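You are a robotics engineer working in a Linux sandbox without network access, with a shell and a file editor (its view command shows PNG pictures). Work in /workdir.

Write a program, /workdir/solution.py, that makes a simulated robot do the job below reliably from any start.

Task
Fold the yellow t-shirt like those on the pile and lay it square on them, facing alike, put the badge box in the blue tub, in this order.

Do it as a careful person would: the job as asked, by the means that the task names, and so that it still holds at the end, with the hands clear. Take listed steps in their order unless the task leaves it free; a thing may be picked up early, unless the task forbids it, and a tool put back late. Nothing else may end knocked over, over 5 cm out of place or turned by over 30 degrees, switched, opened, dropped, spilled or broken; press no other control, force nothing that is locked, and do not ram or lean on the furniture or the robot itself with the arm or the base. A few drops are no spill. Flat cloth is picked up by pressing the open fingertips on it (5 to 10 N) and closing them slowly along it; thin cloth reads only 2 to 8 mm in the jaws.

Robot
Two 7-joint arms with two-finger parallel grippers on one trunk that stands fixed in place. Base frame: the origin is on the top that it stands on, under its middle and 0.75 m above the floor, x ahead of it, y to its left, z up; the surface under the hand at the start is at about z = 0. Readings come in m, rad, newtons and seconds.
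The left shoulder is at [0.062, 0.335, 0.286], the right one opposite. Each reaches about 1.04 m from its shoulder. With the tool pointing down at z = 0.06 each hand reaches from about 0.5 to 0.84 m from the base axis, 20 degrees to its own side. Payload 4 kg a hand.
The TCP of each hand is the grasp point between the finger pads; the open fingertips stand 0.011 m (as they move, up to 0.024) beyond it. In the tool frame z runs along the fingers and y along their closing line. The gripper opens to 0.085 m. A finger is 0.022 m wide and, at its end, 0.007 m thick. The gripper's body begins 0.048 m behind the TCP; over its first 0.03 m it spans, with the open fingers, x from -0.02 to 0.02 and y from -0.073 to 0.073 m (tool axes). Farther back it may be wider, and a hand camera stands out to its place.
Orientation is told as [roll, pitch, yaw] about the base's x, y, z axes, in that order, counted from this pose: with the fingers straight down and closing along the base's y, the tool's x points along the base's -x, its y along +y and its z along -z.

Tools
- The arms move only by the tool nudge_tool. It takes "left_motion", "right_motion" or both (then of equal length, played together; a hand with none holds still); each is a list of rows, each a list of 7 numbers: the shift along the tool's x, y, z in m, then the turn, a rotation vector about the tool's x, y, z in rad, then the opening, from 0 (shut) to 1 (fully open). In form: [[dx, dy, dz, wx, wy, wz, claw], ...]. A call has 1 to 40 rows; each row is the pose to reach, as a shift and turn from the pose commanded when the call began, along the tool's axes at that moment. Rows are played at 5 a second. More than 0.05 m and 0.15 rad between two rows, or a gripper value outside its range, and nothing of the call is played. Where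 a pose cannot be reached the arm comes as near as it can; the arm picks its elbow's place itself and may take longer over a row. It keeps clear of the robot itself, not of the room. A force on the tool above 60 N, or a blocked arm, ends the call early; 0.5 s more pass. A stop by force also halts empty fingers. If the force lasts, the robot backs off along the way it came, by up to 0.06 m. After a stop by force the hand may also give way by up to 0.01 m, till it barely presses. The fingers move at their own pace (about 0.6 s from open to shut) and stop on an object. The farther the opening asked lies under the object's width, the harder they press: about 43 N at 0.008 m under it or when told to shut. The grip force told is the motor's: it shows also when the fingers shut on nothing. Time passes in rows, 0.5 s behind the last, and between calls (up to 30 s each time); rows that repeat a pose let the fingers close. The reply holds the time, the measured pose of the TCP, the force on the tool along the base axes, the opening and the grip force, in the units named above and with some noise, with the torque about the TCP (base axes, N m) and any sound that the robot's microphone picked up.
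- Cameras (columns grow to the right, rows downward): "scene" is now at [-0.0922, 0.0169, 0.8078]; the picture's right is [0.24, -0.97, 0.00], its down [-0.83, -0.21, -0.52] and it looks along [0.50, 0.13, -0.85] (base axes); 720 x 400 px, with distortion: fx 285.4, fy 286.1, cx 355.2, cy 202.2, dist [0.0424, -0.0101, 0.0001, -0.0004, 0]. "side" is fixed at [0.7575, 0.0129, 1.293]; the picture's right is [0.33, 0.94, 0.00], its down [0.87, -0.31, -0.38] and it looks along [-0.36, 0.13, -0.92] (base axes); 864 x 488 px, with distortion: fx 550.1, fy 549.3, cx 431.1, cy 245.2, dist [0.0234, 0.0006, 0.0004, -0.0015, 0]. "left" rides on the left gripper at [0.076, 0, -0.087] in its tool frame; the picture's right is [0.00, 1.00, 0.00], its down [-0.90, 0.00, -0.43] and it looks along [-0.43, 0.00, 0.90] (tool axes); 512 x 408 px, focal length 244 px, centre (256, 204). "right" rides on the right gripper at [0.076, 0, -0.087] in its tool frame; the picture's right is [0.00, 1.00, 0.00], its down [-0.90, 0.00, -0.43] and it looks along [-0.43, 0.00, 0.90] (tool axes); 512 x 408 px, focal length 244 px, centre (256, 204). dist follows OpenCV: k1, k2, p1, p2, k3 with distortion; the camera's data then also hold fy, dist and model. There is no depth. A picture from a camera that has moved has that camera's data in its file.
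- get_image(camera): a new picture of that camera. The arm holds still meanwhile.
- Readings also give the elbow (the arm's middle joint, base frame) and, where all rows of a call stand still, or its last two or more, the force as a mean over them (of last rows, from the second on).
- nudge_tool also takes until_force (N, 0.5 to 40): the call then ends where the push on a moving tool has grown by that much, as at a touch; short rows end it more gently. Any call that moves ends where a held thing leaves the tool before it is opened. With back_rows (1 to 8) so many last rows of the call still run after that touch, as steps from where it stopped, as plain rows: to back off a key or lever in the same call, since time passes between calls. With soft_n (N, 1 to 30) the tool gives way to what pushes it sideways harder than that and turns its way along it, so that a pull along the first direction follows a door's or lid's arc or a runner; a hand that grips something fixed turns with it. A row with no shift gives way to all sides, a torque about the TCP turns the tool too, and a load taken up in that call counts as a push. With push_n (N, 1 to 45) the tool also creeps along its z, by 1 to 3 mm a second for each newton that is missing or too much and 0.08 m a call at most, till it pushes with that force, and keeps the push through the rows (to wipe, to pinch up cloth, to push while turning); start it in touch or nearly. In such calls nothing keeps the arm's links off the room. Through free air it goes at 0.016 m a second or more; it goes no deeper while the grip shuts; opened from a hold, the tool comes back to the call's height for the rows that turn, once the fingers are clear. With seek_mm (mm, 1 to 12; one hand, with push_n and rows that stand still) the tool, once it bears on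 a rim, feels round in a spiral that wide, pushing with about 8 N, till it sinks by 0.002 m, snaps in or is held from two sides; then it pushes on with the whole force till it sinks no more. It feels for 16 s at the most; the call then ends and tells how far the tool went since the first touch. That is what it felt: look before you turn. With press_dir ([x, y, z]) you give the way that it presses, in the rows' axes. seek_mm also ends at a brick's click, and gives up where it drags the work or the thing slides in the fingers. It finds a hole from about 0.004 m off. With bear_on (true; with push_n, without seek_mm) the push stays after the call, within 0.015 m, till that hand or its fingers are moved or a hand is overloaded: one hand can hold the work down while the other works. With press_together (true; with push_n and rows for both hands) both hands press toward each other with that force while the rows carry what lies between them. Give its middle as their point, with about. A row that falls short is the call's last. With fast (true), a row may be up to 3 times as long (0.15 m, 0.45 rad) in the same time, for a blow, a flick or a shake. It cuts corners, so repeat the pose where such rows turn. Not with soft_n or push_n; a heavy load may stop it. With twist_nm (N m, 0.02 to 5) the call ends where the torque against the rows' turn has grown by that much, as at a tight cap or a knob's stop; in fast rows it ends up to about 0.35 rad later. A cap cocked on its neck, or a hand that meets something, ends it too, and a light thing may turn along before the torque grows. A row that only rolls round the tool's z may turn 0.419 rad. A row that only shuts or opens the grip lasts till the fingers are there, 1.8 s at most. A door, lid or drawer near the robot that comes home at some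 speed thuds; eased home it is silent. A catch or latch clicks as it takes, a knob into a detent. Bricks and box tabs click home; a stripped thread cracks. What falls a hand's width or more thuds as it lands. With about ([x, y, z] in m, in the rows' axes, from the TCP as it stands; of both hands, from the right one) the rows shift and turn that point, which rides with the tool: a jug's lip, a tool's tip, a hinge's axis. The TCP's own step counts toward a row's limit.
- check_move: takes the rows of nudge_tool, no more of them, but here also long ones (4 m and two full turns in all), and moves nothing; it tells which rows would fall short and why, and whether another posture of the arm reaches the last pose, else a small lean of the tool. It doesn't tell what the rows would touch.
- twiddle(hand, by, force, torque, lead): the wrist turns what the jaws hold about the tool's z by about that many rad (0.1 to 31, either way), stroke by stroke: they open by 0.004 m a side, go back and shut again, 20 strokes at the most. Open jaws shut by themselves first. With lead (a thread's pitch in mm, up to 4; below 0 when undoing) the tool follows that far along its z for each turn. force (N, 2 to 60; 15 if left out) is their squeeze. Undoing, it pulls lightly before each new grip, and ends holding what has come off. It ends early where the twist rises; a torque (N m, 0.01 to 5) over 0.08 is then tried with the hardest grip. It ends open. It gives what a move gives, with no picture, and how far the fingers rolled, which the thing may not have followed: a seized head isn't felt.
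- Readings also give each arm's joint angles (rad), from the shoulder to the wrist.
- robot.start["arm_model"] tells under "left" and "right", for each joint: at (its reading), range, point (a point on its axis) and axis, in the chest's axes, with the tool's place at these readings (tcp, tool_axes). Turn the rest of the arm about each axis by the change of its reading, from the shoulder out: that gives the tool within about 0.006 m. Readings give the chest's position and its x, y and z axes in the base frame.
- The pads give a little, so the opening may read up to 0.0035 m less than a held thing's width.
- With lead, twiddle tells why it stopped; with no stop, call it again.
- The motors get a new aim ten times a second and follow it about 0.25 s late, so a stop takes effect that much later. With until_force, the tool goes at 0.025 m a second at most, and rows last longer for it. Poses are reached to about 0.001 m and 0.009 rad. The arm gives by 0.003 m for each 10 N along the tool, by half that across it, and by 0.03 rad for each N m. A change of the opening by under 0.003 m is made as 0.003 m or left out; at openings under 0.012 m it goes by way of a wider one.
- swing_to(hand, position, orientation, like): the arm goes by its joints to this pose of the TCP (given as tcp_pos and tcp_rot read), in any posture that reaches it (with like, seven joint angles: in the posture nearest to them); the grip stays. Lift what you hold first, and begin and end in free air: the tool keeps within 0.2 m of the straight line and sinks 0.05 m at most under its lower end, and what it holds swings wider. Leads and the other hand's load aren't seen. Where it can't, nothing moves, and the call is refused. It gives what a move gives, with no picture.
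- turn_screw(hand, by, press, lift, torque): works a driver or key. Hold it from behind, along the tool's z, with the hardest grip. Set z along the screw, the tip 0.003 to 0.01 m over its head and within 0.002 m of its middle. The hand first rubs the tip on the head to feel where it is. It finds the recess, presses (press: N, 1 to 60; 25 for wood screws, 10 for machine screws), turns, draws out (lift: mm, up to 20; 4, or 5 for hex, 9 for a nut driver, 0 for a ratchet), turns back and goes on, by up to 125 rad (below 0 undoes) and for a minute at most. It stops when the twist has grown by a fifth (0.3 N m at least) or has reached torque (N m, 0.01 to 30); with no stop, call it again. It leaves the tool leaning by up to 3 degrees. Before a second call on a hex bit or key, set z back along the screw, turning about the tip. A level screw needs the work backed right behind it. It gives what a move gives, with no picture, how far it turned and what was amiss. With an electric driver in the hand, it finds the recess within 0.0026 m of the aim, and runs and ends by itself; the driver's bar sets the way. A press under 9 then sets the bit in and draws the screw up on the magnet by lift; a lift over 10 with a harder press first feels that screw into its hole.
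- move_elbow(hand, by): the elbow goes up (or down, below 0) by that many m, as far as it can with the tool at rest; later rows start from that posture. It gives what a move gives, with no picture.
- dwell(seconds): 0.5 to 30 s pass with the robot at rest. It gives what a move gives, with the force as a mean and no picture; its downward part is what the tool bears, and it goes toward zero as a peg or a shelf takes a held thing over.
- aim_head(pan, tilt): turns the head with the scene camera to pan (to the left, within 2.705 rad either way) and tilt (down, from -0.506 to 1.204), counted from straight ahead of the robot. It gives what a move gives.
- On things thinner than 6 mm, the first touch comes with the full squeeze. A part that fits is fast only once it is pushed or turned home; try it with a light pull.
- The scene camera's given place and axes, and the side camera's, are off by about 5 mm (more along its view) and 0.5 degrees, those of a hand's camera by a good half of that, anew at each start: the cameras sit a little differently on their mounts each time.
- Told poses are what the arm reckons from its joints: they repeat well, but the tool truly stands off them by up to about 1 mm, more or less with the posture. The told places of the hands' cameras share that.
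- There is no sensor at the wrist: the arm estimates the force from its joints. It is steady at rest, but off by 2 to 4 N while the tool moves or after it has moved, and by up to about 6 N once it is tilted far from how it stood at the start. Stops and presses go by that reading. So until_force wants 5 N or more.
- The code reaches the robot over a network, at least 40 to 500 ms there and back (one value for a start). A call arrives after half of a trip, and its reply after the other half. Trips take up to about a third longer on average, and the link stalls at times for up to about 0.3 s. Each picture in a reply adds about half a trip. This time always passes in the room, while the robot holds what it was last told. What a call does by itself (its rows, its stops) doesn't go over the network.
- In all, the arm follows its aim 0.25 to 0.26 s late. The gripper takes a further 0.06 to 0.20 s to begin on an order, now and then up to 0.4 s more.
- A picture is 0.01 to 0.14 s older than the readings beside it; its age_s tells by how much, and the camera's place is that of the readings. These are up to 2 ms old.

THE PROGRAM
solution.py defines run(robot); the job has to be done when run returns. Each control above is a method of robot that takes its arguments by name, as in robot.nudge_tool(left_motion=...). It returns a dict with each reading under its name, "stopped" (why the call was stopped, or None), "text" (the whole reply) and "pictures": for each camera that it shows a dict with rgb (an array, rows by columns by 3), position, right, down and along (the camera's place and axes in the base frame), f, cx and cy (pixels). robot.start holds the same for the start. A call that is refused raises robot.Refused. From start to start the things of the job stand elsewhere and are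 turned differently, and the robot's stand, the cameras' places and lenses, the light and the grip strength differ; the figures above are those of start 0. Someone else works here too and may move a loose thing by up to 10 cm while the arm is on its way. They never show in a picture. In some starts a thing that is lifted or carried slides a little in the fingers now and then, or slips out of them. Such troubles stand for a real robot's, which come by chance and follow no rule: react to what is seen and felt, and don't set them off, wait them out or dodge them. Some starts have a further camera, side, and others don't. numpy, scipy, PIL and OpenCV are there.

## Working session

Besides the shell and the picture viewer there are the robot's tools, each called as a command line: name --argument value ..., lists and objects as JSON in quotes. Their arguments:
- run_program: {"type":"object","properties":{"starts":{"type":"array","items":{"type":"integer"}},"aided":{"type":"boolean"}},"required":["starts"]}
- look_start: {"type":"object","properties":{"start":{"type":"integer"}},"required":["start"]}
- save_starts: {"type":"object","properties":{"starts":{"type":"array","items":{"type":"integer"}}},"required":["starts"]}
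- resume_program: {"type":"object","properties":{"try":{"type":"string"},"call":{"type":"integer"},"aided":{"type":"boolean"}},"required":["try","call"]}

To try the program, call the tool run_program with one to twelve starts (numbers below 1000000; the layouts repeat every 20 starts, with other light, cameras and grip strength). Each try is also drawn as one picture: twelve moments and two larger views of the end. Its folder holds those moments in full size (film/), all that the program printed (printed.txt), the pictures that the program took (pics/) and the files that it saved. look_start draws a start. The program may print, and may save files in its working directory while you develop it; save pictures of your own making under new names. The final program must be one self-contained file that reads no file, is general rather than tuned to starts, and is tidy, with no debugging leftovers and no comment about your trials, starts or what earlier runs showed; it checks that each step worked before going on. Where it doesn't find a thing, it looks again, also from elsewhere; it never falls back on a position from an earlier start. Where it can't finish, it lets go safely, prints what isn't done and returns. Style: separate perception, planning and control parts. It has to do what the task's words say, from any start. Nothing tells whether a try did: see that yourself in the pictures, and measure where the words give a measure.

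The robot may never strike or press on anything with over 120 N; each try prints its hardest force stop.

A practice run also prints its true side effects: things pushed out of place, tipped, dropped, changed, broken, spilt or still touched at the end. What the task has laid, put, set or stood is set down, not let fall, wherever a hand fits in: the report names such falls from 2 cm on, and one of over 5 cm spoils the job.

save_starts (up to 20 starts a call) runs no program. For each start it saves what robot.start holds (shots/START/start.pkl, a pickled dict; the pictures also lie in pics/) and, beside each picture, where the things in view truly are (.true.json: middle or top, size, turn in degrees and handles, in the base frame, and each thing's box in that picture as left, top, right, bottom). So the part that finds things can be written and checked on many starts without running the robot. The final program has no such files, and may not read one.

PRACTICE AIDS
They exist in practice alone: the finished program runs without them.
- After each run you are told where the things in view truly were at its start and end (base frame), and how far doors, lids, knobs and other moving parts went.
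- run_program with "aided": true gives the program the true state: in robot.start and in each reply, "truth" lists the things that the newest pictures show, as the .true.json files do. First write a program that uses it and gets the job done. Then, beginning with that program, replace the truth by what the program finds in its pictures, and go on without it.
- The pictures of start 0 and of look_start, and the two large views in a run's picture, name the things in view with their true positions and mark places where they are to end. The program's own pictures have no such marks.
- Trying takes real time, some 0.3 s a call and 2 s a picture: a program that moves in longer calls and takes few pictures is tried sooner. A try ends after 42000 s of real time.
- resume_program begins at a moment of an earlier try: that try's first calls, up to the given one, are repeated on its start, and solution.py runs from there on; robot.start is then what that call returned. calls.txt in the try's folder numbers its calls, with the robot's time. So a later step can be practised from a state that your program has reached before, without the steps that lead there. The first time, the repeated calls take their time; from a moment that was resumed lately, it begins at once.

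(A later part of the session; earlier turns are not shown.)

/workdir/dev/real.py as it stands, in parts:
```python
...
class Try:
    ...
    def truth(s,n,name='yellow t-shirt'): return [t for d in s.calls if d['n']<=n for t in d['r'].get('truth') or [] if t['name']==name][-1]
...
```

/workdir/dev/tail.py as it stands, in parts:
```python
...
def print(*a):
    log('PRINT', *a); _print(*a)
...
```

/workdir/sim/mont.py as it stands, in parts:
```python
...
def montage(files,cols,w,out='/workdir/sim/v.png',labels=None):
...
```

```bash
cd /workdir; cat src/e_desk.py src/f_shirt.py
```

```text
# ================================================================ the job: the rigid things

LEFT_ZONE = np.array([[0.1, 0.3], [0.76, 0.94]])    # where the pile, the box and the tub are sought
RIGHT_ZONE = np.array([[0.2, -0.45], [0.6, 0.05]])  # where the basket's middle is sought
BASKET_ASIDE = -0.375           # y of the basket's middle while the shirt is spread out
PILE_NEAR = 0.325               # y of the pile's middle where both hands reach over it
FREE_UP_TO = 0.40               # y up to which the table is needed for the shirt
OTHER_LOOKS = (((0.0, 0.0), 0.0), ((0.03, -0.06), 0.08), ((-0.06, 0.05), 0.08), ((0.0, -0.12), 0.14))


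class Desk:
    """Finds the rigid things, makes room among them, puts them back and moves the box."""

    def __init__(self, rig):
        self.rig = rig
        self.pile = self.basket = self.box = self.tray = self.tub = None
        self.homes = {}
        self.ink = None                 # the print on the pile's topmost shirt
        self.shirt_end = TABLE[0, 1]    # y up to which yellow cloth is not the pile's

    # ---------------------------------------------------------------- finding

    def search(self, hand, name, point, height, finder, yaw=0.0):
        for shift, rise in OTHER_LOOKS:
            self.rig.hop({hand: viewpoint(hand, np.add(point, shift), height + rise, yaw)})
            found = finder(self.rig.look(hand))
            if found is not None:
                return found
        raise Trouble(f'the {name} is not to be seen')

    def find_pile(self, near, top):
        zone = (np.maximum(near - (0.3, 0.25), (0.0, self.shirt_end)), np.minimum(near + (0.3, 0.25), TABLE[1] + 0.02))
        self.pile = self.search('left', 'pile', near, 0.4, lambda view: find_pile(view, zone, top), 90.0)
        return self.pile

    def find_basket(self):
        middle = RIGHT_ZONE.mean(0)
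        self.basket = self.search('right', 'basket', self.basket.origin if self.basket else middle, 0.42,
                                  lambda view: find_rim(view, BASKET, middle, 0.25, np.arange(-40, 41, 2)))
        return self.basket

    def find_small_thing(self, name, last, colour, size, foot):
        """Find the box or the tub from close by; if it is not known yet, from afar first."""
        def finder(view):
            return find_block(view, colour, size, foot, LEFT_ZONE)

        last = last or self.search('left', name, LEFT_ZONE.mean(0) + (0.17, 0), 0.36, finder)
        return self.search('left', name, last.origin, 0.2, finder)

    def find_box(self):
        self.box = self.find_small_thing('badge box', self.box, is_red, BOX, FLOOR_THICKNESS)
        return self.box

    def find_tub(self):
        self.tub = self.find_small_thing('blue tub', self.tub, is_blue, TUB, 0.0)
        return self.tub

    def find_tray(self):
        near = (self.tray or self.box).origin
        self.tray = self.search('left', 'tray', near, 0.22,
                                lambda view: find_rim(view, TRAY, near, 0.11, np.arange(-90, 90, 4)))
        return self.tray

    def survey(self):
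        """Find everything, and feel how high the pile is."""
        self.rig.unwind('right', viewpoint('right', RIGHT_ZONE.mean(0), 0.42))
        self.rig.unwind('left', viewpoint('left', LEFT_ZONE.mean(0) + (0.17, 0), 0.36))
        self.rig.aim_head((0.55, 0.085, 0.07))
        self.find_tub()
        self.find_box()
        self.find_tray()
        pile = self.find_pile(LEFT_ZONE.mean(0) + (-0.04, 0.1), 0.04)
        above = upright('left', at_height(pile.origin, pile.top + 0.04), 0.0)
        self.rig.hop({'left': above})
        self.rig.try_move({'left': shifted(above, (0, 0, -0.07))}, speed=0.025, until_force=6)
        self.homes['pile'] = self.find_pile(pile.origin, self.rig.tip('left')[2]).origin.copy()
        self.ink = read_print(self.rig.look('left'), self.pile)

    # ---------------------------------------------------------------- sliding

    def push(self, hand, x, start, end, z, yaw):
        """Push along y with both open fingertips."""
        down, there = (upright(hand, (x, y, z - tip_shortfall(OPEN)), yaw, OPEN) for y in (start, end))
        back = shifted(there, (0, 0.012 * np.sign(start - end), 0))
        self.rig.hop({hand: shifted(down, (0, 0, 0.08))}, clearance=0.18)
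        self.rig.try_move({hand: down}, speed=0.025, until_force=8)
        if self.rig.tip(hand)[2] < down[2] + 0.003:
            self.rig.move({hand: down}, {hand: there, 'speed': 0.1}, {hand: back}, {hand: shifted(back, (0, 0, 0.18))})

    def slide_basket(self, y):
        """Push the basket's left wall from outside or inside till its middle is at y."""
        for _ in range(4):
            basket = self.find_basket()
            self.homes.setdefault('basket', basket.origin.copy())
            if abs(basket.origin[1] - y) < 0.022:
                return
            side = np.sign(basket.origin[1] - y)
            wall = basket.origin[1] + BASKET[1] / 2
            end = y + BASKET[1] / 2 + side * (FINGER_WIDTH / 2 + 0.002)
            self.push('right', basket.origin[0], wall + side * 0.035, end, 0.016, 90.0)
            basket.origin[1] = y
        raise Trouble('the basket does not slide')

    def slide_board(self, y):
        """Push the board under the pile till its middle is at y."""
        for _ in range(4):
            x, now = self.find_pile(self.pile.origin, self.pile.top).origin
            if abs(now - y) < 0.035:
                return
            side = np.sign(now - y)
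            edge = side * (BOARD[1] + FINGER_WIDTH) / 2
            self.push('left', x, now + edge + side * 0.025, y + edge, 0.0015, 90.0 * side)
            self.pile.origin[1] += y - now
        raise Trouble('the board does not slide')

    def slide_tray(self, goal):
        """Drag the tray to a point by the box that stands in it."""
        for _ in range(4):
            tray = self.find_tray()
            self.homes.setdefault('tray', tray.origin.copy())
            if norm(tray.origin - goal) < 0.015:
                return
            self.grip_box()
            if not tray.covers(self.box.origin, -0.02):
                self.set_box_down(tray)
            grip = self.rig.now['left']
            play = 0.011 * unit(goal - tray.origin)
            ends = [upright('left', at_height(point, grip[2]), grip[3] - grip[5], grip[6]) for point in (goal + play, goal)]
            self.rig.move(*({'left': end} for end in ends), speed=0.06)
            self.let_box_go()
            tray.origin, self.box.origin = goal, goal
        raise Trouble('the tray does not slide')

    def make_room(self):
        corners = np.vstack([self.tray.corners(), self.box.corners()])
        board_end = Block(*self.pile.origin, self.pile.angle, BOARD).corners()[:, 0].max()
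        if corners[:, 0].min() < board_end + 0.01 or corners[:, 1].min() < FREE_UP_TO:
            extent = np.ptp(self.tray.corners(), axis=0) / 2
            self.slide_tray(np.array([max(self.tray.origin[0], board_end + 0.025 + extent[0]),
                                      self.tub.corners()[:, 1].min() - 0.012 - extent[1]]))
        self.slide_basket(BASKET_ASIDE)

    def put_back(self):
        self.rig.withdraw()
        self.slide_board(self.homes['pile'][1])
        self.slide_basket(self.homes['basket'][1])
        if 'tray' in self.homes:
            self.slide_tray(self.homes['tray'])

    def let_go(self):
        """Stand the box on whatever is under it, if it is in the hand, and lift the hands."""
        if self.holds_box():
            self.rig.try_move({'left': shifted(self.rig.now['left'], (0, 0, -0.07))}, speed=0.02, until_force=6)
            self.let_box_go()
        self.rig.withdraw()

    # ---------------------------------------------------------------- the box

    def holds_box(self):
        gap = self.rig.gap('left')
        return abs(gap - BOX[1]) < 0.007 and self.rig.state['left_grip_force'] > 5

    def grip_box(self):
        for _ in range(5):
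            box = self.find_box()
            yaw = easy_yaw('left', box.origin, box.angle)
            above, down = (upright('left', at_height(box.origin, z), yaw, OPEN) for z in (box.top + 0.02, 0.014))
            self.rig.hop({'left': above})
            again = find_block(self.rig.look('left'), is_red, BOX, FLOOR_THICKNESS, LEFT_ZONE)
            if again is None or norm(again.origin - box.origin) > 0.01:
                continue
            if self.rig.try_move({'left': down}, speed=0.025, until_force=8):
                self.rig.move({'left': shifted(down, gap=BOX[1] - 0.004), 'rows': 4}, {'rows': 2})
                if self.holds_box():
                    return
            self.let_box_go()
        raise Trouble('the badge box cannot be gripped')

    def set_box_down(self, vessel):
        """Carry the box low over the rims and lower it into the tray or the tub till it stands."""
        grip = self.rig.now['left'].copy()
        over = upright('left', at_height(vessel.origin, grip[2] + TUB[2] + 0.008),
                       easy_yaw('left', vessel.origin, vessel.angle), grip[6])
        self.rig.move({'left': shifted(grip, (0, 0, over[2] - grip[2]))}, {'left': over}, speed=0.12)
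        if not self.holds_box():
            raise Trouble('the badge box slipped out')
        self.rig.try_move({'left': shifted(over, (0, 0, grip[2] - over[2] - 0.008))}, speed=0.02, until_force=6)
        if self.rig.tip('left')[2] > grip[2] + 0.02:
            self.rig.hop({'left': shifted(grip, (0, 0, 0.01))}, {'left': grip, 'speed': 0.03}, clearance=over[2])
            raise Trouble('the badge box did not go in')
        self.box.origin = vessel.origin.copy()

    def let_box_go(self):
        loose = shifted(self.rig.now['left'], gap=max(self.rig.gap('left'), BOX[1] + 0.014))
        self.rig.move({'left': loose}, {'rows': 2}, {'left': shifted(loose, (0, 0, 0.09)), 'speed': 0.15})

    def put_box_in_tub(self):
        for _ in range(4):
            tub = self.find_tub()
            if tub.covers(self.find_box().origin, -0.015):
                return
            self.grip_box()
            try:
                self.set_box_down(tub)
            except Trouble as trouble:
                print(f'Trying again: {trouble}.')
            self.let_box_go()
        raise Trouble('the badge box does not stay in the tub')


# ================================================================ the job: the shirt

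PINCH_FORCE = 8.0
DIAGONAL = 0.68                 # a shirt that hangs this long is held by a corner
LOWEST_REACH = 0.18             # z under which a level hand's camera would meet the basket
TIP_GUESSES = ((0.022, 0.01), (0.035, 0.06), (0.035, -0.035), (0.05, 0.03))     # rise and depth
SPREAD_Y = 0.12                 # y of the flat shirt's middle
FOLD_X, COLLAR_Y = 0.48, -0.19  # where the halved shirt's collar is laid
SIDE_FOLD_SLACK = 0.003         # what a side fold's rounding takes up
UPPER_GRIP_V = 0.10             # v of the pinch under the shoulder
FOLDED_HEIGHT = 0.025           # of the fresh shirt above the pile


class Folder:
    """Spreads the shirt out, folds it and lays it on the pile."""

    def __init__(self, rig, desk):
        self.rig, self.desk = rig, desk
        self.tried = []

    # ---------------------------------------------------------------- gripping

    def require(self, *hands):
        if not all(self.rig.holds_cloth(hand) for hand in hands):
            raise Trouble('the shirt is not in the fingers')

    def pinch(self, spots, height=0.0):
        """Press the open fingertips on flat cloth and close them along it. Spots: hand -> (point, yaw)."""
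        down = {hand: touching(hand, at_height(point, height + 0.004), yaw, PINCH_GAP)
                for hand, (point, yaw) in spots.items()}
        self.rig.hop({hand: shifted(down[hand], (0, 0, 0.04)) for hand in down}, {**down, 'speed': 0.1})
        gaps = PINCH_GAP * np.array([1, 1, 0.5, 0])
        self.rig.play({hand: np.array([shifted(down[hand], gap=gap) for gap in gaps]) for hand in down},
                      push_n=PINCH_FORCE)
        self.require(*down)

    def release(self, *hands):
        loose = {hand: shifted(self.rig.now[hand], gap=min(self.rig.gap(hand) + 0.035, OPEN)) for hand in hands}
        lifted = {hand: shifted(loose[hand], (0, 0, 0.11 * (loose[hand][2] < 0.2))) for hand in hands}
        self.rig.try_move(loose, {'rows': 1}, lifted, speed=0.25)

    def put_down(self):
        """Lower whatever the hands hold to the table's middle and let go of it."""
        hands = [hand for hand in HANDS if self.rig.holds_cloth(hand)]
        if hands:
            spots = {hand: (0.45, -0.02 + 0.12 * SIDE[hand] * (len(hands) - 1)) for hand in hands}
            high = max(0.4, *(self.rig.tip(hand)[2] for hand in hands))
            for hand in set(HANDS) - set(hands):
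                self.release(hand)
                self.rig.try_move({hand: upright(hand, (0.42, 0.45 * SIDE[hand], 0.35), gap=OPEN)})
            self.rig.try_move(*({hand: upright(hand, (*spots[hand], z)) for hand in hands} for z in (high, 0.05)))
        self.release(*HANDS)

    # ---------------------------------------------------------------- looking

    def survey(self):
        """Look at the table with both hands and the head."""
        self.rig.settle({hand: viewpoint(hand, np.array([0.43, y]), 0.42, 90.0 * SIDE[hand])
                         for hand, y in (('left', 0.31), ('right', -0.07))})
        return Cloth([self.rig.look(camera) for camera in (*HANDS, 'scene')], self.desk.pile)

    def look_closely(self, place):
        """See the shirt from its neck to its cross fold in one picture; give it and its place anew."""
        middle = place.world((0, 0.22))
        yaw = easy_yaw('right', middle, place.angle + 90)
        self.rig.hop({'left': upright('left', (0.42, 0.55, 0.42), gap=OPEN), 'right': viewpoint('right', middle, 0.4, yaw)})
        cloth = Cloth([self.rig.look('right')], self.desk.pile)
        return cloth, cloth.find_print(self.desk.ink)

    # ---------------------------------------------------------------- from a heap to two corners

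    def pick_up(self, cloth):
        """Take the heap by a fold on its top; give the hand that has it."""
        rig = self.rig
        hand = 'left' if cloth.thickest_spot()[1] > 0.15 else 'right'
        rig.hop({OTHER[hand]: reaching_in(OTHER[hand], (0.6, 0.1 * SIDE[OTHER[hand]], 0.35), 0.2, OPEN),
                 hand: viewpoint(hand, cloth.thickest_spot(), 0.33)})
        spot = Cloth([rig.look(hand)], self.desk.pile, 0.05).thickest_spot()
        for z in (0.085, 0.055, 0.03) if cloth.area < 0.12 else ():
            down = upright(hand, at_height(spot, z), gap=0.06)
            rig.try_move({hand: shifted(down, (0, 0, 0.08))}, {hand: down}, {hand: shifted(down, gap=0)}, speed=0.3)
            if rig.holds_cloth(hand):
                return hand
        self.pinch({hand: (spot, outward(hand, spot))})
        return hand

    def find_tip(self, holder, rise, depth):
        """Bring the free hand's camera level with the lowest lobe; give its place once it is still."""
        rig, taker, last = self.rig, OTHER[holder], None
        for _ in range(8):
            self.require(holder)
            head = rig.look('scene')
            hanging = hanging_cloth(head, rig.tip(holder), self.desk.pile)
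            if not len(hanging):
                continue
            rough = lowest_part(hanging, 0.02)
            height = max(rough[2] + 0.02, LOWEST_REACH)
            if abs(height - rig.tip(taker)[2]) > 0.07:
                rig.move({taker: reaching_in(taker, at_height(rig.tip(holder), height), 0.17, OPEN)})
                continue
            tip = hanging_tip(rig.look(taker), head, rig.tip(holder), self.desk.pile, rise, depth)
            if tip is not None and last is not None and norm(tip - last) < 0.025:
                return (tip + last) / 2
            last = tip
        if last is None:
            raise Trouble('the end of the hanging shirt is not to be seen')
        return last

    def take_tip(self, holder):
        """Grip the lowest lobe of the hanging shirt with the free hand."""
        rig, taker = self.rig, OTHER[holder]
        for rise, depth in TIP_GUESSES:
            tip = self.find_tip(holder, rise, depth)
            there = reaching_in(taker, tip, -0.02, OPEN)
            rig.move({taker: reaching_in(taker, tip, 0.08, OPEN)}, {taker: there, 'speed': 0.2},
                     {taker: shifted(there, gap=0)})
            if rig.holds_cloth(taker):
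                return
            rig.move({taker: reaching_in(taker, at_height(rig.tip(holder), tip[2]), 0.17, OPEN)})
        raise Trouble('the end of the hanging shirt cannot be gripped')

    def hand_over(self, holder):
        """Raise the lower grip over the upper one, which then lets go."""
        rig, riser = self.rig, OTHER[holder]
        length = norm(rig.tip(holder) - rig.tip(riser)) - 0.03
        top = hanging_pose(riser, 0.97)
        below = top[:3] + length * np.array([0, 0.2 * SIDE[holder], -0.98])
        end = {riser: top, holder: reaching_in(holder, below, 0.0, 0.0)}
        rig.move(*wheel(rig.now, end, riser), speed=0.35, calm=5)
        rig.move({holder: shifted(end[holder], gap=OPEN)}, {'rows': 2},
                 {holder: reaching_in(holder, below, 0.15, OPEN)},
                 {holder: reaching_in(holder, at_height(top, 0.26), 0.17, OPEN)})

    def take_corners(self, holder):
        """Regrip by the lowest point till the hands have two opposite corners, and hold them level."""
        rig = self.rig
        high = upright(holder, at_height(rig.tip(holder), 0.6))
        rig.move({holder: high}, {holder: hanging_pose(holder, 0.85)}, speed=0.35, calm=6)
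        for regrips in range(5):
            self.take_tip(holder)
            length = norm(rig.tip('left') - rig.tip('right'))
            if regrips and length > DIAGONAL - 0.02 * (regrips - 1):
                break
            self.hand_over(holder)
            holder = OTHER[holder]
        else:
            raise Trouble('the shirt does not unfurl')
        end = {hand: upright(hand, (0.70, 0.155 + SIDE[hand] * length / 2, 0.55), 90.0 * SIDE[hand]) for hand in HANDS}
        rig.move(*wheel(rig.now, end, OTHER[holder]), speed=0.35, calm=5)
        self.require(*HANDS)

    def lay_doubled(self, cloth):
        """Take the heap by two corners and lay it doubled along that diagonal, which bares the shoulders."""
        self.take_corners(self.pick_up(cloth))
        self.rig.carry(Hold(self.rig.now), (0.73, 0.155, 0.5, 90), (0.215, 0.155, 0.015, 90), calm=3)
        self.release(*HANDS)

    # ---------------------------------------------------------------- spreading and folding

    def spread(self, cloth, place):
        """Lift the shirt by its shoulders and lay it out in the direction that brings the print up."""
        rig = self.rig
        self.pinch(fold_line_pinches(shoulder_spots(cloth, place), 90))
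        hold = Hold(rig.now)
        x, start, _, line = hold.stance
        y = SPREAD_Y + (hold.stance[:2] - place.origin) @ direction(line)
        rig.carry(hold, (max(x, 0.48), (start + y) / 2, 0.3, (line + 90) / 2), (0.62, y, 0.64, 90), (0.78, y, 0.61, 90))
        self.require(*HANDS)
        if shows_print(rig.look('scene'), hold.stance):
            path = ((0.45, 0.59), (0.29, 0.44), (0.735, 0.025), (0.75, 0.01))
        else:
            path = ((0.77, 0.51), (0.265, 0.025), (0.25, 0.01))
        rig.carry(hold, *((x, y, z, 90) for x, z in path), calm=3)
        self.release(*HANDS)

    def fold_in_half(self, cloth, place):
        """Lift the shirt by both side seams, turn its chest to the right and lay it down chest up."""
        rig, length = self.rig, self.desk.pile.size[0]
        goal = 180.0 if place.axes[1][0] > 0 else 0.0
        self.pinch(fold_line_pinches(seam_spots(cloth, place, length), goal))
        hold = Hold(rig.now)
        x, y, _, line = hold.stance
        high, end = length + 0.05, COLLAR_Y + length
        rig.carry(hold, (x, y, 0.2, line), (x, y, high, line), (FOLD_X, -0.05, high, goal),
                  (FOLD_X, COLLAR_Y - 0.025, high, goal))
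        self.require(*HANDS)
        rig.carry(hold, (FOLD_X, COLLAR_Y + 0.01, length - 0.015, goal), (FOLD_X, end - 0.03, 0.025, goal),
                  (FOLD_X, end - 0.015, 0.01, goal), speed=0.25, calm=3)
        self.release(*HANDS)

    def lay_on_pile(self, cloth, place):
        """Pinch both layers along one side fold and let the shirt down on the pile in a zigzag."""
        rig, pile = self.rig, self.desk.pile
        u = pile.size[1] / 2 + SIDE_FOLD_SLACK
        fold = pile.size[0] + fold_misfits(cloth, place, pile.size[0])[1]
        grips = np.array([(u, UPPER_GRIP_V), (u, fold - 0.025)])
        self.pinch(fold_line_pinches(place.world(grips), pile.angle))
        hold = Hold(rig.now)
        x, y, _, line = hold.stance
        stances = zigzag(pile, grips)
        rig.carry(hold, (x - 0.05, y, 0.2, line), (x - 0.12, y, stances[0][2], line), stances[0], speed=0.25)
        self.require(*HANDS)
        rig.carry(hold, *stances[1:], speed=0.2, calm=2)
        self.release(*HANDS)

    # ---------------------------------------------------------------- the whole fold

    def check_on_pile(self):
        """Tell whether the shirt lies square on the pile; if not, take it back to the table."""
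        rig, desk, pile = self.rig, self.desk, self.desk.pile
        rig.hop({'right': upright('right', (0.42, -0.2, 0.35), gap=OPEN), 'left': viewpoint('left', pile.origin, 0.42, 90.0)})
        cloth = Cloth([rig.look('left')], None, pile.top + FOLDED_HEIGHT)
        place = cloth.find_print(desk.ink)
        if place and lies_square(cloth, place, pile):
            desk.pile = Block(*pile.origin, pile.angle, pile.size + (0, 0, FOLDED_HEIGHT))
            return True
        self.pinch({'left': (pile.origin, outward('left', pile.origin))}, pile.top + FOLDED_HEIGHT)
        raise Trouble('the shirt does not lie square')

    def next_step(self):
        """Do what the shirt, as it lies, needs next; tell whether it is then on the pile."""
        desk, state = self.desk, 'crumpled'
        whole = self.survey()
        if not whole.area:
            raise Trouble('the shirt is not to be seen')
        place = whole.find_print(desk.ink)
        if place:
            cloth, place = self.look_closely(place)
            state = assess(cloth, place, desk.pile) if place else state
        if state == 'halved' and self.may_try('lay on pile'):
            desk.shirt_end = whole.points[whole.mask][:, 1].max() + 0.012
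            desk.slide_board(max(PILE_NEAR, desk.shirt_end + BOARD[1] / 2))
            desk.shirt_end = TABLE[0, 1]
            self.lay_on_pile(cloth, place)
            return self.check_on_pile()
        if abs(desk.pile.origin[1] - desk.homes['pile'][1]) > 0.05:
            desk.slide_board(desk.homes['pile'][1])
        neck = whole.find_neck()
        if state == 'flat' and self.may_try('halve'):
            self.fold_in_half(cloth, place)
        elif neck and self.may_try('spread'):
            self.spread(whole, neck)
        else:
            self.tried.clear()
            self.lay_doubled(whole)
        return False

    def may_try(self, step):
        """Allow each step three times since the shirt was last shaken out."""
        self.tried.append(step)
        return self.tried.count(step) <= 3

    def fold(self):
        for _ in range(16):
            try:
                if self.next_step():
                    return
            except Trouble as trouble:
                print(f'Trying again: {trouble}.')
                self.put_down()
        raise Trouble('the shirt could not be folded')


# ================================================================ the job

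def persist(step, recover, tries=3):
    """Do a step; after trouble, recover and try it again."""
    for tries_left in reversed(range(tries)):
        try:
            return step()
        except Trouble as trouble:
            recover()
            if not tries_left:
                raise
            print(f'Trying again: {trouble}.')


def run(robot):
    rig = Rig(robot)
    desk = Desk(rig)
    folder = Folder(rig, desk)
    to_do = [('find the things', lambda: persist(desk.survey, rig.withdraw)),
             ('make room', lambda: persist(desk.make_room, desk.let_go)),
             ('fold the shirt onto the pile', folder.fold),
             ('put the moved things back', lambda: persist(desk.put_back, desk.let_go)),
             ('put the badge box in the tub', lambda: persist(desk.put_box_in_tub, desk.let_go)),
             ('take the hands away', rig.withdraw)]
    for index, (_, step) in enumerate(to_do):
        try:
            step()
        except Trouble as trouble:
            print(f'Giving up: {trouble}. Not done: ' + ', '.join(name for name, _ in to_do[index:]) + '.')
            return
    print('The shirt is on the pile and the badge box is in the tub.')
```

```bash
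cd /workdir; cat dev/pick.py; cat dev/real.py; ls runs/008_start4 runs/008_start4/pics | head -100; grep -v "^        " runs/008_start4/log.txt | cut -c1-200 | tail -80
```

```text
"""pick.py RUN COLS W 'spec' ... ; spec = KEY[+k]:camera[:x0,y0,x1,y1]  -> k-th picture of that camera after the log line matching KEY"""
import sys,re,glob,cv2,numpy as np
sys.path.insert(0,'/workdir/sim'); import mont
run,cols,w=sys.argv[1],int(sys.argv[2]),int(sys.argv[3]); ims=[];labels=[]
lanes=None
if '@' in run: run,l=run.split('@'); lanes=[int(x) for x in l.split(',')]
dirs=sorted(glob.glob(f'/workdir/runs/{run}_*start*'),key=lambda d:int(re.findall(r'start(\d+)',d)[-1]))
for d in dirs:
    lane=int(re.findall(r'start(\d+)',d)[-1])
    if lanes and lane not in lanes: continue
    L=open(d+'/log.txt').read().split('\n')
    for spec in sys.argv[4:]:
        p=spec.split(':'); m=re.match(r'(.*?)(?:#(\d+))?([+-]\d+)?$',p[0]); key,occ,k=m[1],int(m[2] or 0),int(m[3] or 0)
        hit=[l for l in L if re.search(key,l) and re.search(r'\[(\d+)\]',l)]
        im=None
        if len(hit)>occ:
            n=int(re.search(r'\[(\d+)\]',hit[occ])[1]); fs=sorted(glob.glob(f'{d}/pics/*_{p[1]}.png')); ns=[0]+[int(re.search(r'\[(\d+)\]',l)[1]) for l in L if 'get_image' in l and p[1] in l]
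            i=sum(x<=n for x in ns)+k
            if 0<=i<len(fs):
                im=cv2.imread(fs[i]); lab=f'{lane}:{ns[i]}'
                if len(p)>2: x0,y0,x1,y1=map(int,p[2].split(',')); im=im[y0:y1,x0:x1]
        if im is not None: ims.append(im); labels.append(lab)
        elif len(sys.argv)>5: ims.append(np.zeros((10,20,3),np.uint8)); labels.append(str(lane))
mont.montage(ims,cols,w,labels=labels)
"""offline access to real tries: views with limbs, states"""
import json,glob,re,os,sys,numpy as np,cv2
sys.path.insert(0,'/workdir/sim'); import mont
np.set_printoptions(precision=3,suppress=True,linewidth=220)
for _f in sorted(glob.glob('/workdir/src/?_*.py')): exec(compile(open(_f).read(),_f,'exec'))
class Try:
    def __init__(s,run,lane):
        s.dir=glob.glob(f'/workdir/runs/{run}_*start{lane}')[0]; s.lane=lane
        s.calls=[d for d in map(json.loads,open(s.dir+'/calls.jsonl')) if 'r' in d]; s.log=open(s.dir+'/log.txt').read().split('\n')
        s.files={}
        for cam in('scene','left','right','side'):
            fs=[f for f in sorted(glob.glob(f'{s.dir}/pics/*_{cam}.png')) if not os.path.basename(f).startswith('000_')]
            for d,f in zip([d for d in s.calls if d['name']=='get_image' and d['kw']['camera']==cam],fs): s.files[d['n']]=(cam,f)
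    def state(s,n): return [d['r'] for d in s.calls if d['n']<=n and 'left_tcp_pos' in d['r']][-1]
    def truth(s,n,name='yellow t-shirt'): return [t for d in s.calls if d['n']<=n for t in d['r'].get('truth') or [] if t['name']==name][-1]
    def marks(s,key): return [int(re.search(r'\[(\d+)\]',l)[1]) for l in s.log if re.search(key,l) and re.search(r'\[(\d+)\]',l)]
    def rig(s,n):
        r=Rig.__new__(Rig); r.state=s.state(n); return r
    def tip(s,n,h): return s.rig(n)._measured(h)[0]
    def last(s,n,cam): return max(k for k,(c,f) in s.files.items() if k<=n and c==cam)
    def view(s,n,cam=None):
        if cam: n=s.last(n,cam)
        cam,f=s.files[n]; p=json.load(open(f[:-3]+'json')); p['rgb']=cv2.imread(f)[...,::-1]; r=s.rig(n)
        return View(p,r._limbs(cam),r.gap(cam) if cam in HANDS else None)
    def pile(s,n=999):
        l=[l for l in s.log if re.search(r'< .*find_pile B',l) and int(re.search(r'\[(\d+)\]',l)[1])<=n][-1]; v=[float(x) for x in re.findall(r'-?\d+\.?\d*',l.split('B(')[1])]
        return Block(v[0],v[1],v[2],v[3:6])
runs/008_start4:
calls.jsonl
calls.txt
film
film.png
ink.npy
log.txt
m031_neck.png
m031_print.png
m065_neck.png
m065_print.png
m079_print.png
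m081_neck.png
m081_print.png
m097_print.png
m099_print.png
pics
printed.txt
solution.py

runs/008_start4/pics:
000_left.json
000_left.png
000_right.json
000_right.png
000_scene.json
000_scene.png
000_side.json
000_side.png
007_left.json
007_left.png
009_left.json
009_left.png
012_left.json
012_left.png
014_left.json
014_left.png
016_left.json
016_left.png
019_left.json
019_left.png
024_left.json
024_left.png
025_left.json
025_left.png
027_right.json
027_right.png
034_right.json
034_right.png
036_left.json
036_left.png
037_right.json
037_right.png
038_scene.json
038_scene.png
040_right.json
040_right.png
044_scene.json
044_scene.png
045_left.json
045_left.png
046_scene.json
046_scene.png
047_left.json
047_left.png
052_scene.json
052_scene.png
054_scene.json
054_scene.png
055_right.json
055_right.png
056_scene.json
056_scene.png
057_right.json
057_right.png
058_scene.json
058_scene.png
059_right.json
059_right.png
063_scene.json
063_scene.png
064_right.json
064_right.png
065_scene.json
065_scene.png
066_right.json
066_right.png
073_side.json
073_side.png
075_left.json
075_left.png
076_right.json
076_right.png
077_scene.json
077_scene.png
082_left.json
082_left.png
083_right.json
083_right.png
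086_side.json
   [74] nudge_tool 5  t=129.1 dt=2.2 real=69 04:32 
< [74] t=129.1 spread None
   [75] get_image  {'camera': 'side'} t=129.1 dt=0.0 real=5 04:32 
STATE 75 '8004954f040000000000007d94288c0470696c6594288c0142948c166e756d70792e5f636f72652e6d756c74696172726179948c067363616c61729493948c056e756d7079948c0564747970659493948c02663894898887945294284b038c
> [75] t=129.1 next_step
   [76] nudge_tool 12 {'fast': True} t=133.1 dt=4.0 real=20 04:33 
   [77] get_image  {'camera': 'left'} t=133.1 dt=0.0 real=1 04:33 
   [78] get_image  {'camera': 'right'} t=133.1 dt=0.0 real=2 04:33 
   [79] get_image  {'camera': 'scene'} t=133.1 dt=0.0 real=2 04:33 
  find_print 0.2858 P([0.13 0.13] -92) area 0.252
> [79] look_closely
   [80] nudge_tool 6 {'fast': True} t=137.7 dt=4.6 real=13 04:33 
   [81] get_image  {'camera': 'right'} t=137.7 dt=0.0 real=1 04:33 
  find_print 0.2916 P([0.131 0.125] -92) area 0.187
< [81] t=137.7 look_closely (,P([0.131 0.125] -92))
< [81] t=137.7 fold_misfits [0.1 0.1]
< [81] t=137.7 assess flat
  find_neck 0.0063 None area 0.252
> [81] fold_in_half
< [81] t=137.7 seam_spots ([ 0.485 -0.09 ],[0.499 0.342])
> [81] pinch
   [82] nudge_tool 15 {'fast': True} t=143.6 dt=5.9 real=40 04:34 
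   [83] nudge_tool 4 {'push_n': 8.0} t=150.6 dt=7.0 real=234 04:38 
< [83] t=150.6 pinch None
   [84] get_image  {'camera': 'left'} t=150.6 dt=0.0 real=6 04:38 
   [85] get_image  {'camera': 'right'} t=150.6 dt=0.0 real=8 04:38 
   [86] nudge_tool 25 {'fast': True} t=156.6 dt=6.0 real=223 04:42 
   stance [  0.48   -0.215   0.411 180.   ] 0.432
   [87] get_image  {'camera': 'side'} t=156.6 dt=0.0 real=6 04:42 
   [88] get_image  {'camera': 'scene'} t=156.6 dt=0.0 real=7 04:42 
   [89] nudge_tool 13 {'fast': True} t=160.3 dt=3.7 real=134 04:44 
   stance [  0.48    0.156   0.01  180.   ] 0.432
   [90] nudge_tool 5  t=162.3 dt=2.0 real=76 04:45 
< [90] t=162.3 fold_in_half None
   [91] get_image  {'camera': 'side'} t=162.3 dt=0.0 real=2 04:45 
STATE 91 '80049558040000000000007d94288c0470696c6594288c0142948c166e756d70792e5f636f72652e6d756c74696172726179948c067363616c61729493948c056e756d7079948c0564747970659493948c02663894898887945294284b038c
> [91] t=162.3 next_step
   [92] nudge_tool 6 {'fast': True} t=164.8 dt=2.5 real=9 04:46 
   [93] swing_to   t=171.5 dt=6.7 real=26 04:46 
   [94] nudge_tool 6 {'fast': True} t=173.4 dt=1.9 real=13 04:46 
   [95] get_image  {'camera': 'left'} t=173.4 dt=0.0 real=1 04:46 
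   [96] get_image  {'camera': 'right'} t=173.4 dt=0.0 real=2 04:46 
   [97] get_image  {'camera': 'scene'} t=173.4 dt=0.0 real=2 04:46 
  find_print 0.1178 P([ 0.483 -0.207] 0) area 0.182
> [97] look_closely
   [98] nudge_tool 12 {'fast': True} t=178.3 dt=4.9 real=16 04:47 
   [99] get_image  {'camera': 'right'} t=178.3 dt=0.0 real=1 04:47 
  find_print 0.1230 P([ 0.484 -0.212] -0) area 0.183
< [99] t=178.3 look_closely (,P([ 0.484 -0.212] -0))
< [99] t=178.3 fold_misfits [0.02 0.02]
< [99] t=178.3 assess halved
> [99] slide_board
> [99] find_pile
   [100] nudge_tool 4 {'fast': True} t=181.6 dt=3.3 real=16 04:47 
   [101] get_image  {'camera': 'left'} t=181.6 dt=0.0 real=1 04:47 
< [101] t=181.6 find_pile B([0.378 0.729] 2 [0.361 0.283 0.043])
   [102] nudge_tool 6 {'fast': True} t=184.3 dt=2.7 real=11 04:47 
   [103] nudge_tool 16 {'until_force': 8} t=188.1 dt=3.8 real=15 04:47 
   [104] nudge_tool 26 {'fast': True} t=193.9 dt=5.8 real=56 04:48 
> [104] find_pile
   [105] nudge_tool 4 {'fast': True} t=195.5 dt=1.6 real=7 04:48 
   [106] get_image  {'camera': 'left'} t=195.5 dt=0.0 real=3 04:48 
< [106] t=195.5 find_pile B([0.376 0.364] 0 [0.36  0.285 0.043])
< [106] t=195.5 slide_board None
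> [106] lay_on_pile
< [106] t=195.5 fold_misfits [0.021 0.021]
> [106] pinch
   [107] nudge_tool 10 {'fast': True} t=198.3 dt=2.8 real=32 04:49 
   [108] nudge_tool 4 {'push_n': 8.0} t=205.1 dt=6.8 real=360 04:55 
< [108] t=205.1 pinch None
   [109] get_image  {'camera': 'left'} t=205.1 dt=0.0 real=8 04:55 
   [110] get_image  {'camera': 'right'} t=205.1 dt=0.0 real=10 04:55 
   [111] nudge_tool 31  t=212.3 dt=7.2 real=347 05:01 
   stance [0.425 0.275 0.592 0.481] 0.256
   [112] get_image  {'camera': 'side'} t=212.3 dt=0.0 real=6 05:01 
   [113] get_image  {'camera': 'scene'} t=212.3 dt=0.0 real=7 05:01 
   [114] nudge_tool 20  t=217.8 dt=5.5 real=218 05:05 
   stance [0.425 0.242 0.055 0.481] 0.256
STOPPED Fri Jan  1 05:05:22 2027
END 217.8 Fri Jan  1 05:05:22 2027
```

```bash
cd /workdir; ls runs/008_start4/pics | tail -30; ls runs/008_start4/film; grep -n "\[10[6-9]\]\|\[11[0-9]\]" -A2 runs/008_start4/log.txt | cut -c1-220; python - <<'E'
import sys; sys.path.insert(0,'dev')
from real import *
t=Try('008',4)
for n in (91,99,108,110,112,113,114):
    try:
        tr=t.truth(n); print(n,{k:v for k,v in tr.items() if k not in('box','name')})
    except Exception as e: print(n,e)
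E
```

```text
101_left.json
101_left.png
102_right.json
102_right.png
105_side.json
105_side.png
106_scene.json
106_scene.png
109_side.json
109_side.png
114_left.json
114_left.png
115_right.json
115_right.png
116_scene.json
116_scene.png
118_right.json
118_right.png
120_left.json
120_left.png
127_left.json
127_left.png
130_left.json
130_left.png
131_right.json
131_right.png
134_side.json
134_side.png
135_scene.json
135_scene.png
00_0s.png
01_20s.png
02_48s.png
03_64s.png
04_79s.png
05_85s.png
06_101s.png
07_116s.png
08_133s.png
09_157s.png
10_195s.png
11_218s.png
268:   [106] get_image  {'camera': 'left'} t=195.5 dt=0.0 real=3 04:48 
269:< [106] t=195.5 find_pile B([0.376 0.364] 0 [0.36  0.285 0.043])
270:< [106] t=195.5 slide_board None
271:> [106] lay_on_pile
272:< [106] t=195.5 fold_misfits [0.021 0.021]
273:> [106] pinch
274:   [107] nudge_tool 10 {'fast': True} t=198.3 dt=2.8 real=32 04:49 
275-        l [0.632 0.144 0.026] F[-1.3  1.7  6.4] w=0.0451 g=0.6 q[ 0.8  1.2  1.2  1.3 -1.1  1.3 -1.2]
276-        r [ 0.63  -0.114  0.026] F[-1.4 -3.2  2.7] w=0.0449 g=0.1 q[ 0.2  1.  -0.3  1.2  0.3  1.   1. ]
277:   [108] nudge_tool 4 {'push_n': 8.0} t=205.1 dt=6.8 real=360 04:55 
278-        l [0.633 0.144 0.029] F[-0.7 -0.6  7.9] w=0.0043 g=7.5 q[ 0.8  1.2  1.2  1.3 -1.1  1.3 -1.2]
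279-        r [ 0.631 -0.113  0.027] F[-1.1 -1.4  8. ] w=0.0053 g=9.0 q[ 0.2  1.  -0.3  1.2  0.3  1.   1. ]
280:< [108] t=205.1 pinch None
281:   [109] get_image  {'camera': 'left'} t=205.1 dt=0.0 real=8 04:55 
282:   [110] get_image  {'camera': 'right'} t=205.1 dt=0.0 real=10 04:55 
283:   [111] nudge_tool 31  t=212.3 dt=7.2 real=347 05:01 
284-        l [0.542 0.285 0.606] F[0.  0.6 0.2] w=0.0041 g=5.7 q[ 0.4  0.3  1.   0.9 -1.   1.8  0.2]
285-        r [0.294 0.261 0.602] F[-0.5 -1.  -3.9] w=0.0043 g=6.4 q[ 1.   0.4 -0.3  0.6  0.   1.4 -1.2]
--
287:   [112] get_image  {'camera': 'side'} t=212.3 dt=0.0 real=6 05:01 
288:   [113] get_image  {'camera': 'scene'} t=212.3 dt=0.0 real=7 05:01 
289:   [114] nudge_tool 20  t=217.8 dt=5.5 real=218 05:05 
290-        l [0.548 0.244 0.079] F[0.2 0.7 2.6] w=0.0043 g=6.7 q[ 0.8  0.8  1.   1.8 -1.   0.9  0.7]
291-        r [0.295 0.239 0.074] F[0.1 2.  2.7] w=0.0036 g=34.0 q[ 1.1  0.9 -0.2  1.3  0.2  0.8 -1.3]
91 {'centre': [0.478, 0.004, 0.004], 'corners': [[0.716, 0.169, 0.012], [0.242, 0.168, 0.015], [0.204, -0.112, 0.008], [0.747, -0.116, 0.0]], 'top_z': 0.033, 'own_corners': [[0.719, -0.097, 0.002], [0.231, -0.115, 0.002], [0.23, -0.042, 0.001], [0.758, -0.057, -0.083]], 'lies_open': 0.54, 'neck': [0.481, -0.197, 0.002]}
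99 {'centre': [0.478, 0.004, 0.004], 'corners': [[0.716, 0.169, 0.012], [0.242, 0.168, 0.015], [0.204, -0.112, 0.008], [0.747, -0.116, 0.0]], 'top_z': 0.033, 'own_corners': [[0.719, -0.097, 0.002], [0.231, -0.115, 0.002], [0.23, -0.042, 0.001], [0.758, -0.057, -0.083]], 'lies_open': 0.54, 'neck': [0.481, -0.197, 0.002]}
108 {'centre': [0.491, 0.003, 0.004], 'corners': [[0.699, 0.174, 0.014], [0.257, 0.163, 0.016], [0.228, -0.12, 0.007], [0.75, -0.107, -0.003]], 'top_z': 0.032, 'own_corners': [[0.702, -0.105, 0.002], [0.254, -0.123, 0.001], [0.24, -0.041, 0.001], [0.764, -0.065, -0.069]], 'lies_open': 0.52, 'neck': [0.507, -0.198, 0.002]}
110 {'centre': [0.491, 0.003, 0.004], 'corners': [[0.699, 0.174, 0.014], [0.257, 0.163, 0.016], [0.228, -0.12, 0.007], [0.75, -0.107, -0.003]], 'top_z': 0.032, 'own_corners': [[0.702, -0.105, 0.002], [0.254, -0.123, 0.001], [0.24, -0.041, 0.001], [0.765, -0.065, -0.069]], 'lies_open': 0.52, 'neck': [0.507, -0.198, 0.002]}
112 {'centre': [0.458, 0.276, 0.372], 'corners': [[0.185, 0.284, 0.38], [0.185, 0.284, 0.38], [0.553, 0.148, 0.29], [0.67, 0.329, 0.125]], 'top_z': 0.598, 'own_corners': [[0.577, 0.215, 0.269], [0.647, 0.327, 0.095], [0.328, 0.285, 0.097], [0.343, 0.271, 0.395]], 'lies_open': 0.12, 'neck': [0.214, 0.292, 0.454]}
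113 {'centre': [0.457, 0.274, 0.372], 'corners': [[0.217, 0.295, 0.53], [0.185, 0.277, 0.38], [0.547, 0.145, 0.292], [0.652, 0.304, 0.129]], 'top_z': 0.598, 'own_corners': [[0.575, 0.21, 0.269], [0.623, 0.306, 0.09], [0.328, 0.284, 0.097], [0.343, 0.271, 0.394]], 'lies_open': 0.11, 'neck': [0.214, 0.287, 0.454]}
114 {'centre': [0.459, 0.364, 0.053], 'corners': [[0.628, 0.502, 0.05], [0.182, 0.437, 0.053], [0.24, 0.223, 0.061], [0.577, 0.247, 0.045]], 'top_z': 0.103, 'own_corners': [[0.59, 0.381, 0.017], [0.606, 0.339, 0.002], [0.33, 0.278, 0.046], [0.338, 0.424, 0.051]], 'lies_open': 0.31, 'neck': [0.209, 0.363, 0.047]}
```

```bash
cd /workdir; python - <<'E'
import sys; sys.path.insert(0,'sim')
import cv2, mont, numpy as np
d='runs/008_start4/'
ims=[cv2.imread(d+f) for f in ('pics/109_side.png','pics/130_left.png','pics/131_right.png','pics/134_side.png','pics/135_scene.png','film/11_218s.png')]
print([i.shape for i in ims])
mont.montage(ims,2,900,labels=['halved','left pinch','right pinch','hang side','hang scene','end'])
E
```

```text
[(488, 864, 3), (408, 512, 3), (408, 512, 3), (488, 864, 3), (400, 720, 3), (400, 640, 3)]
```

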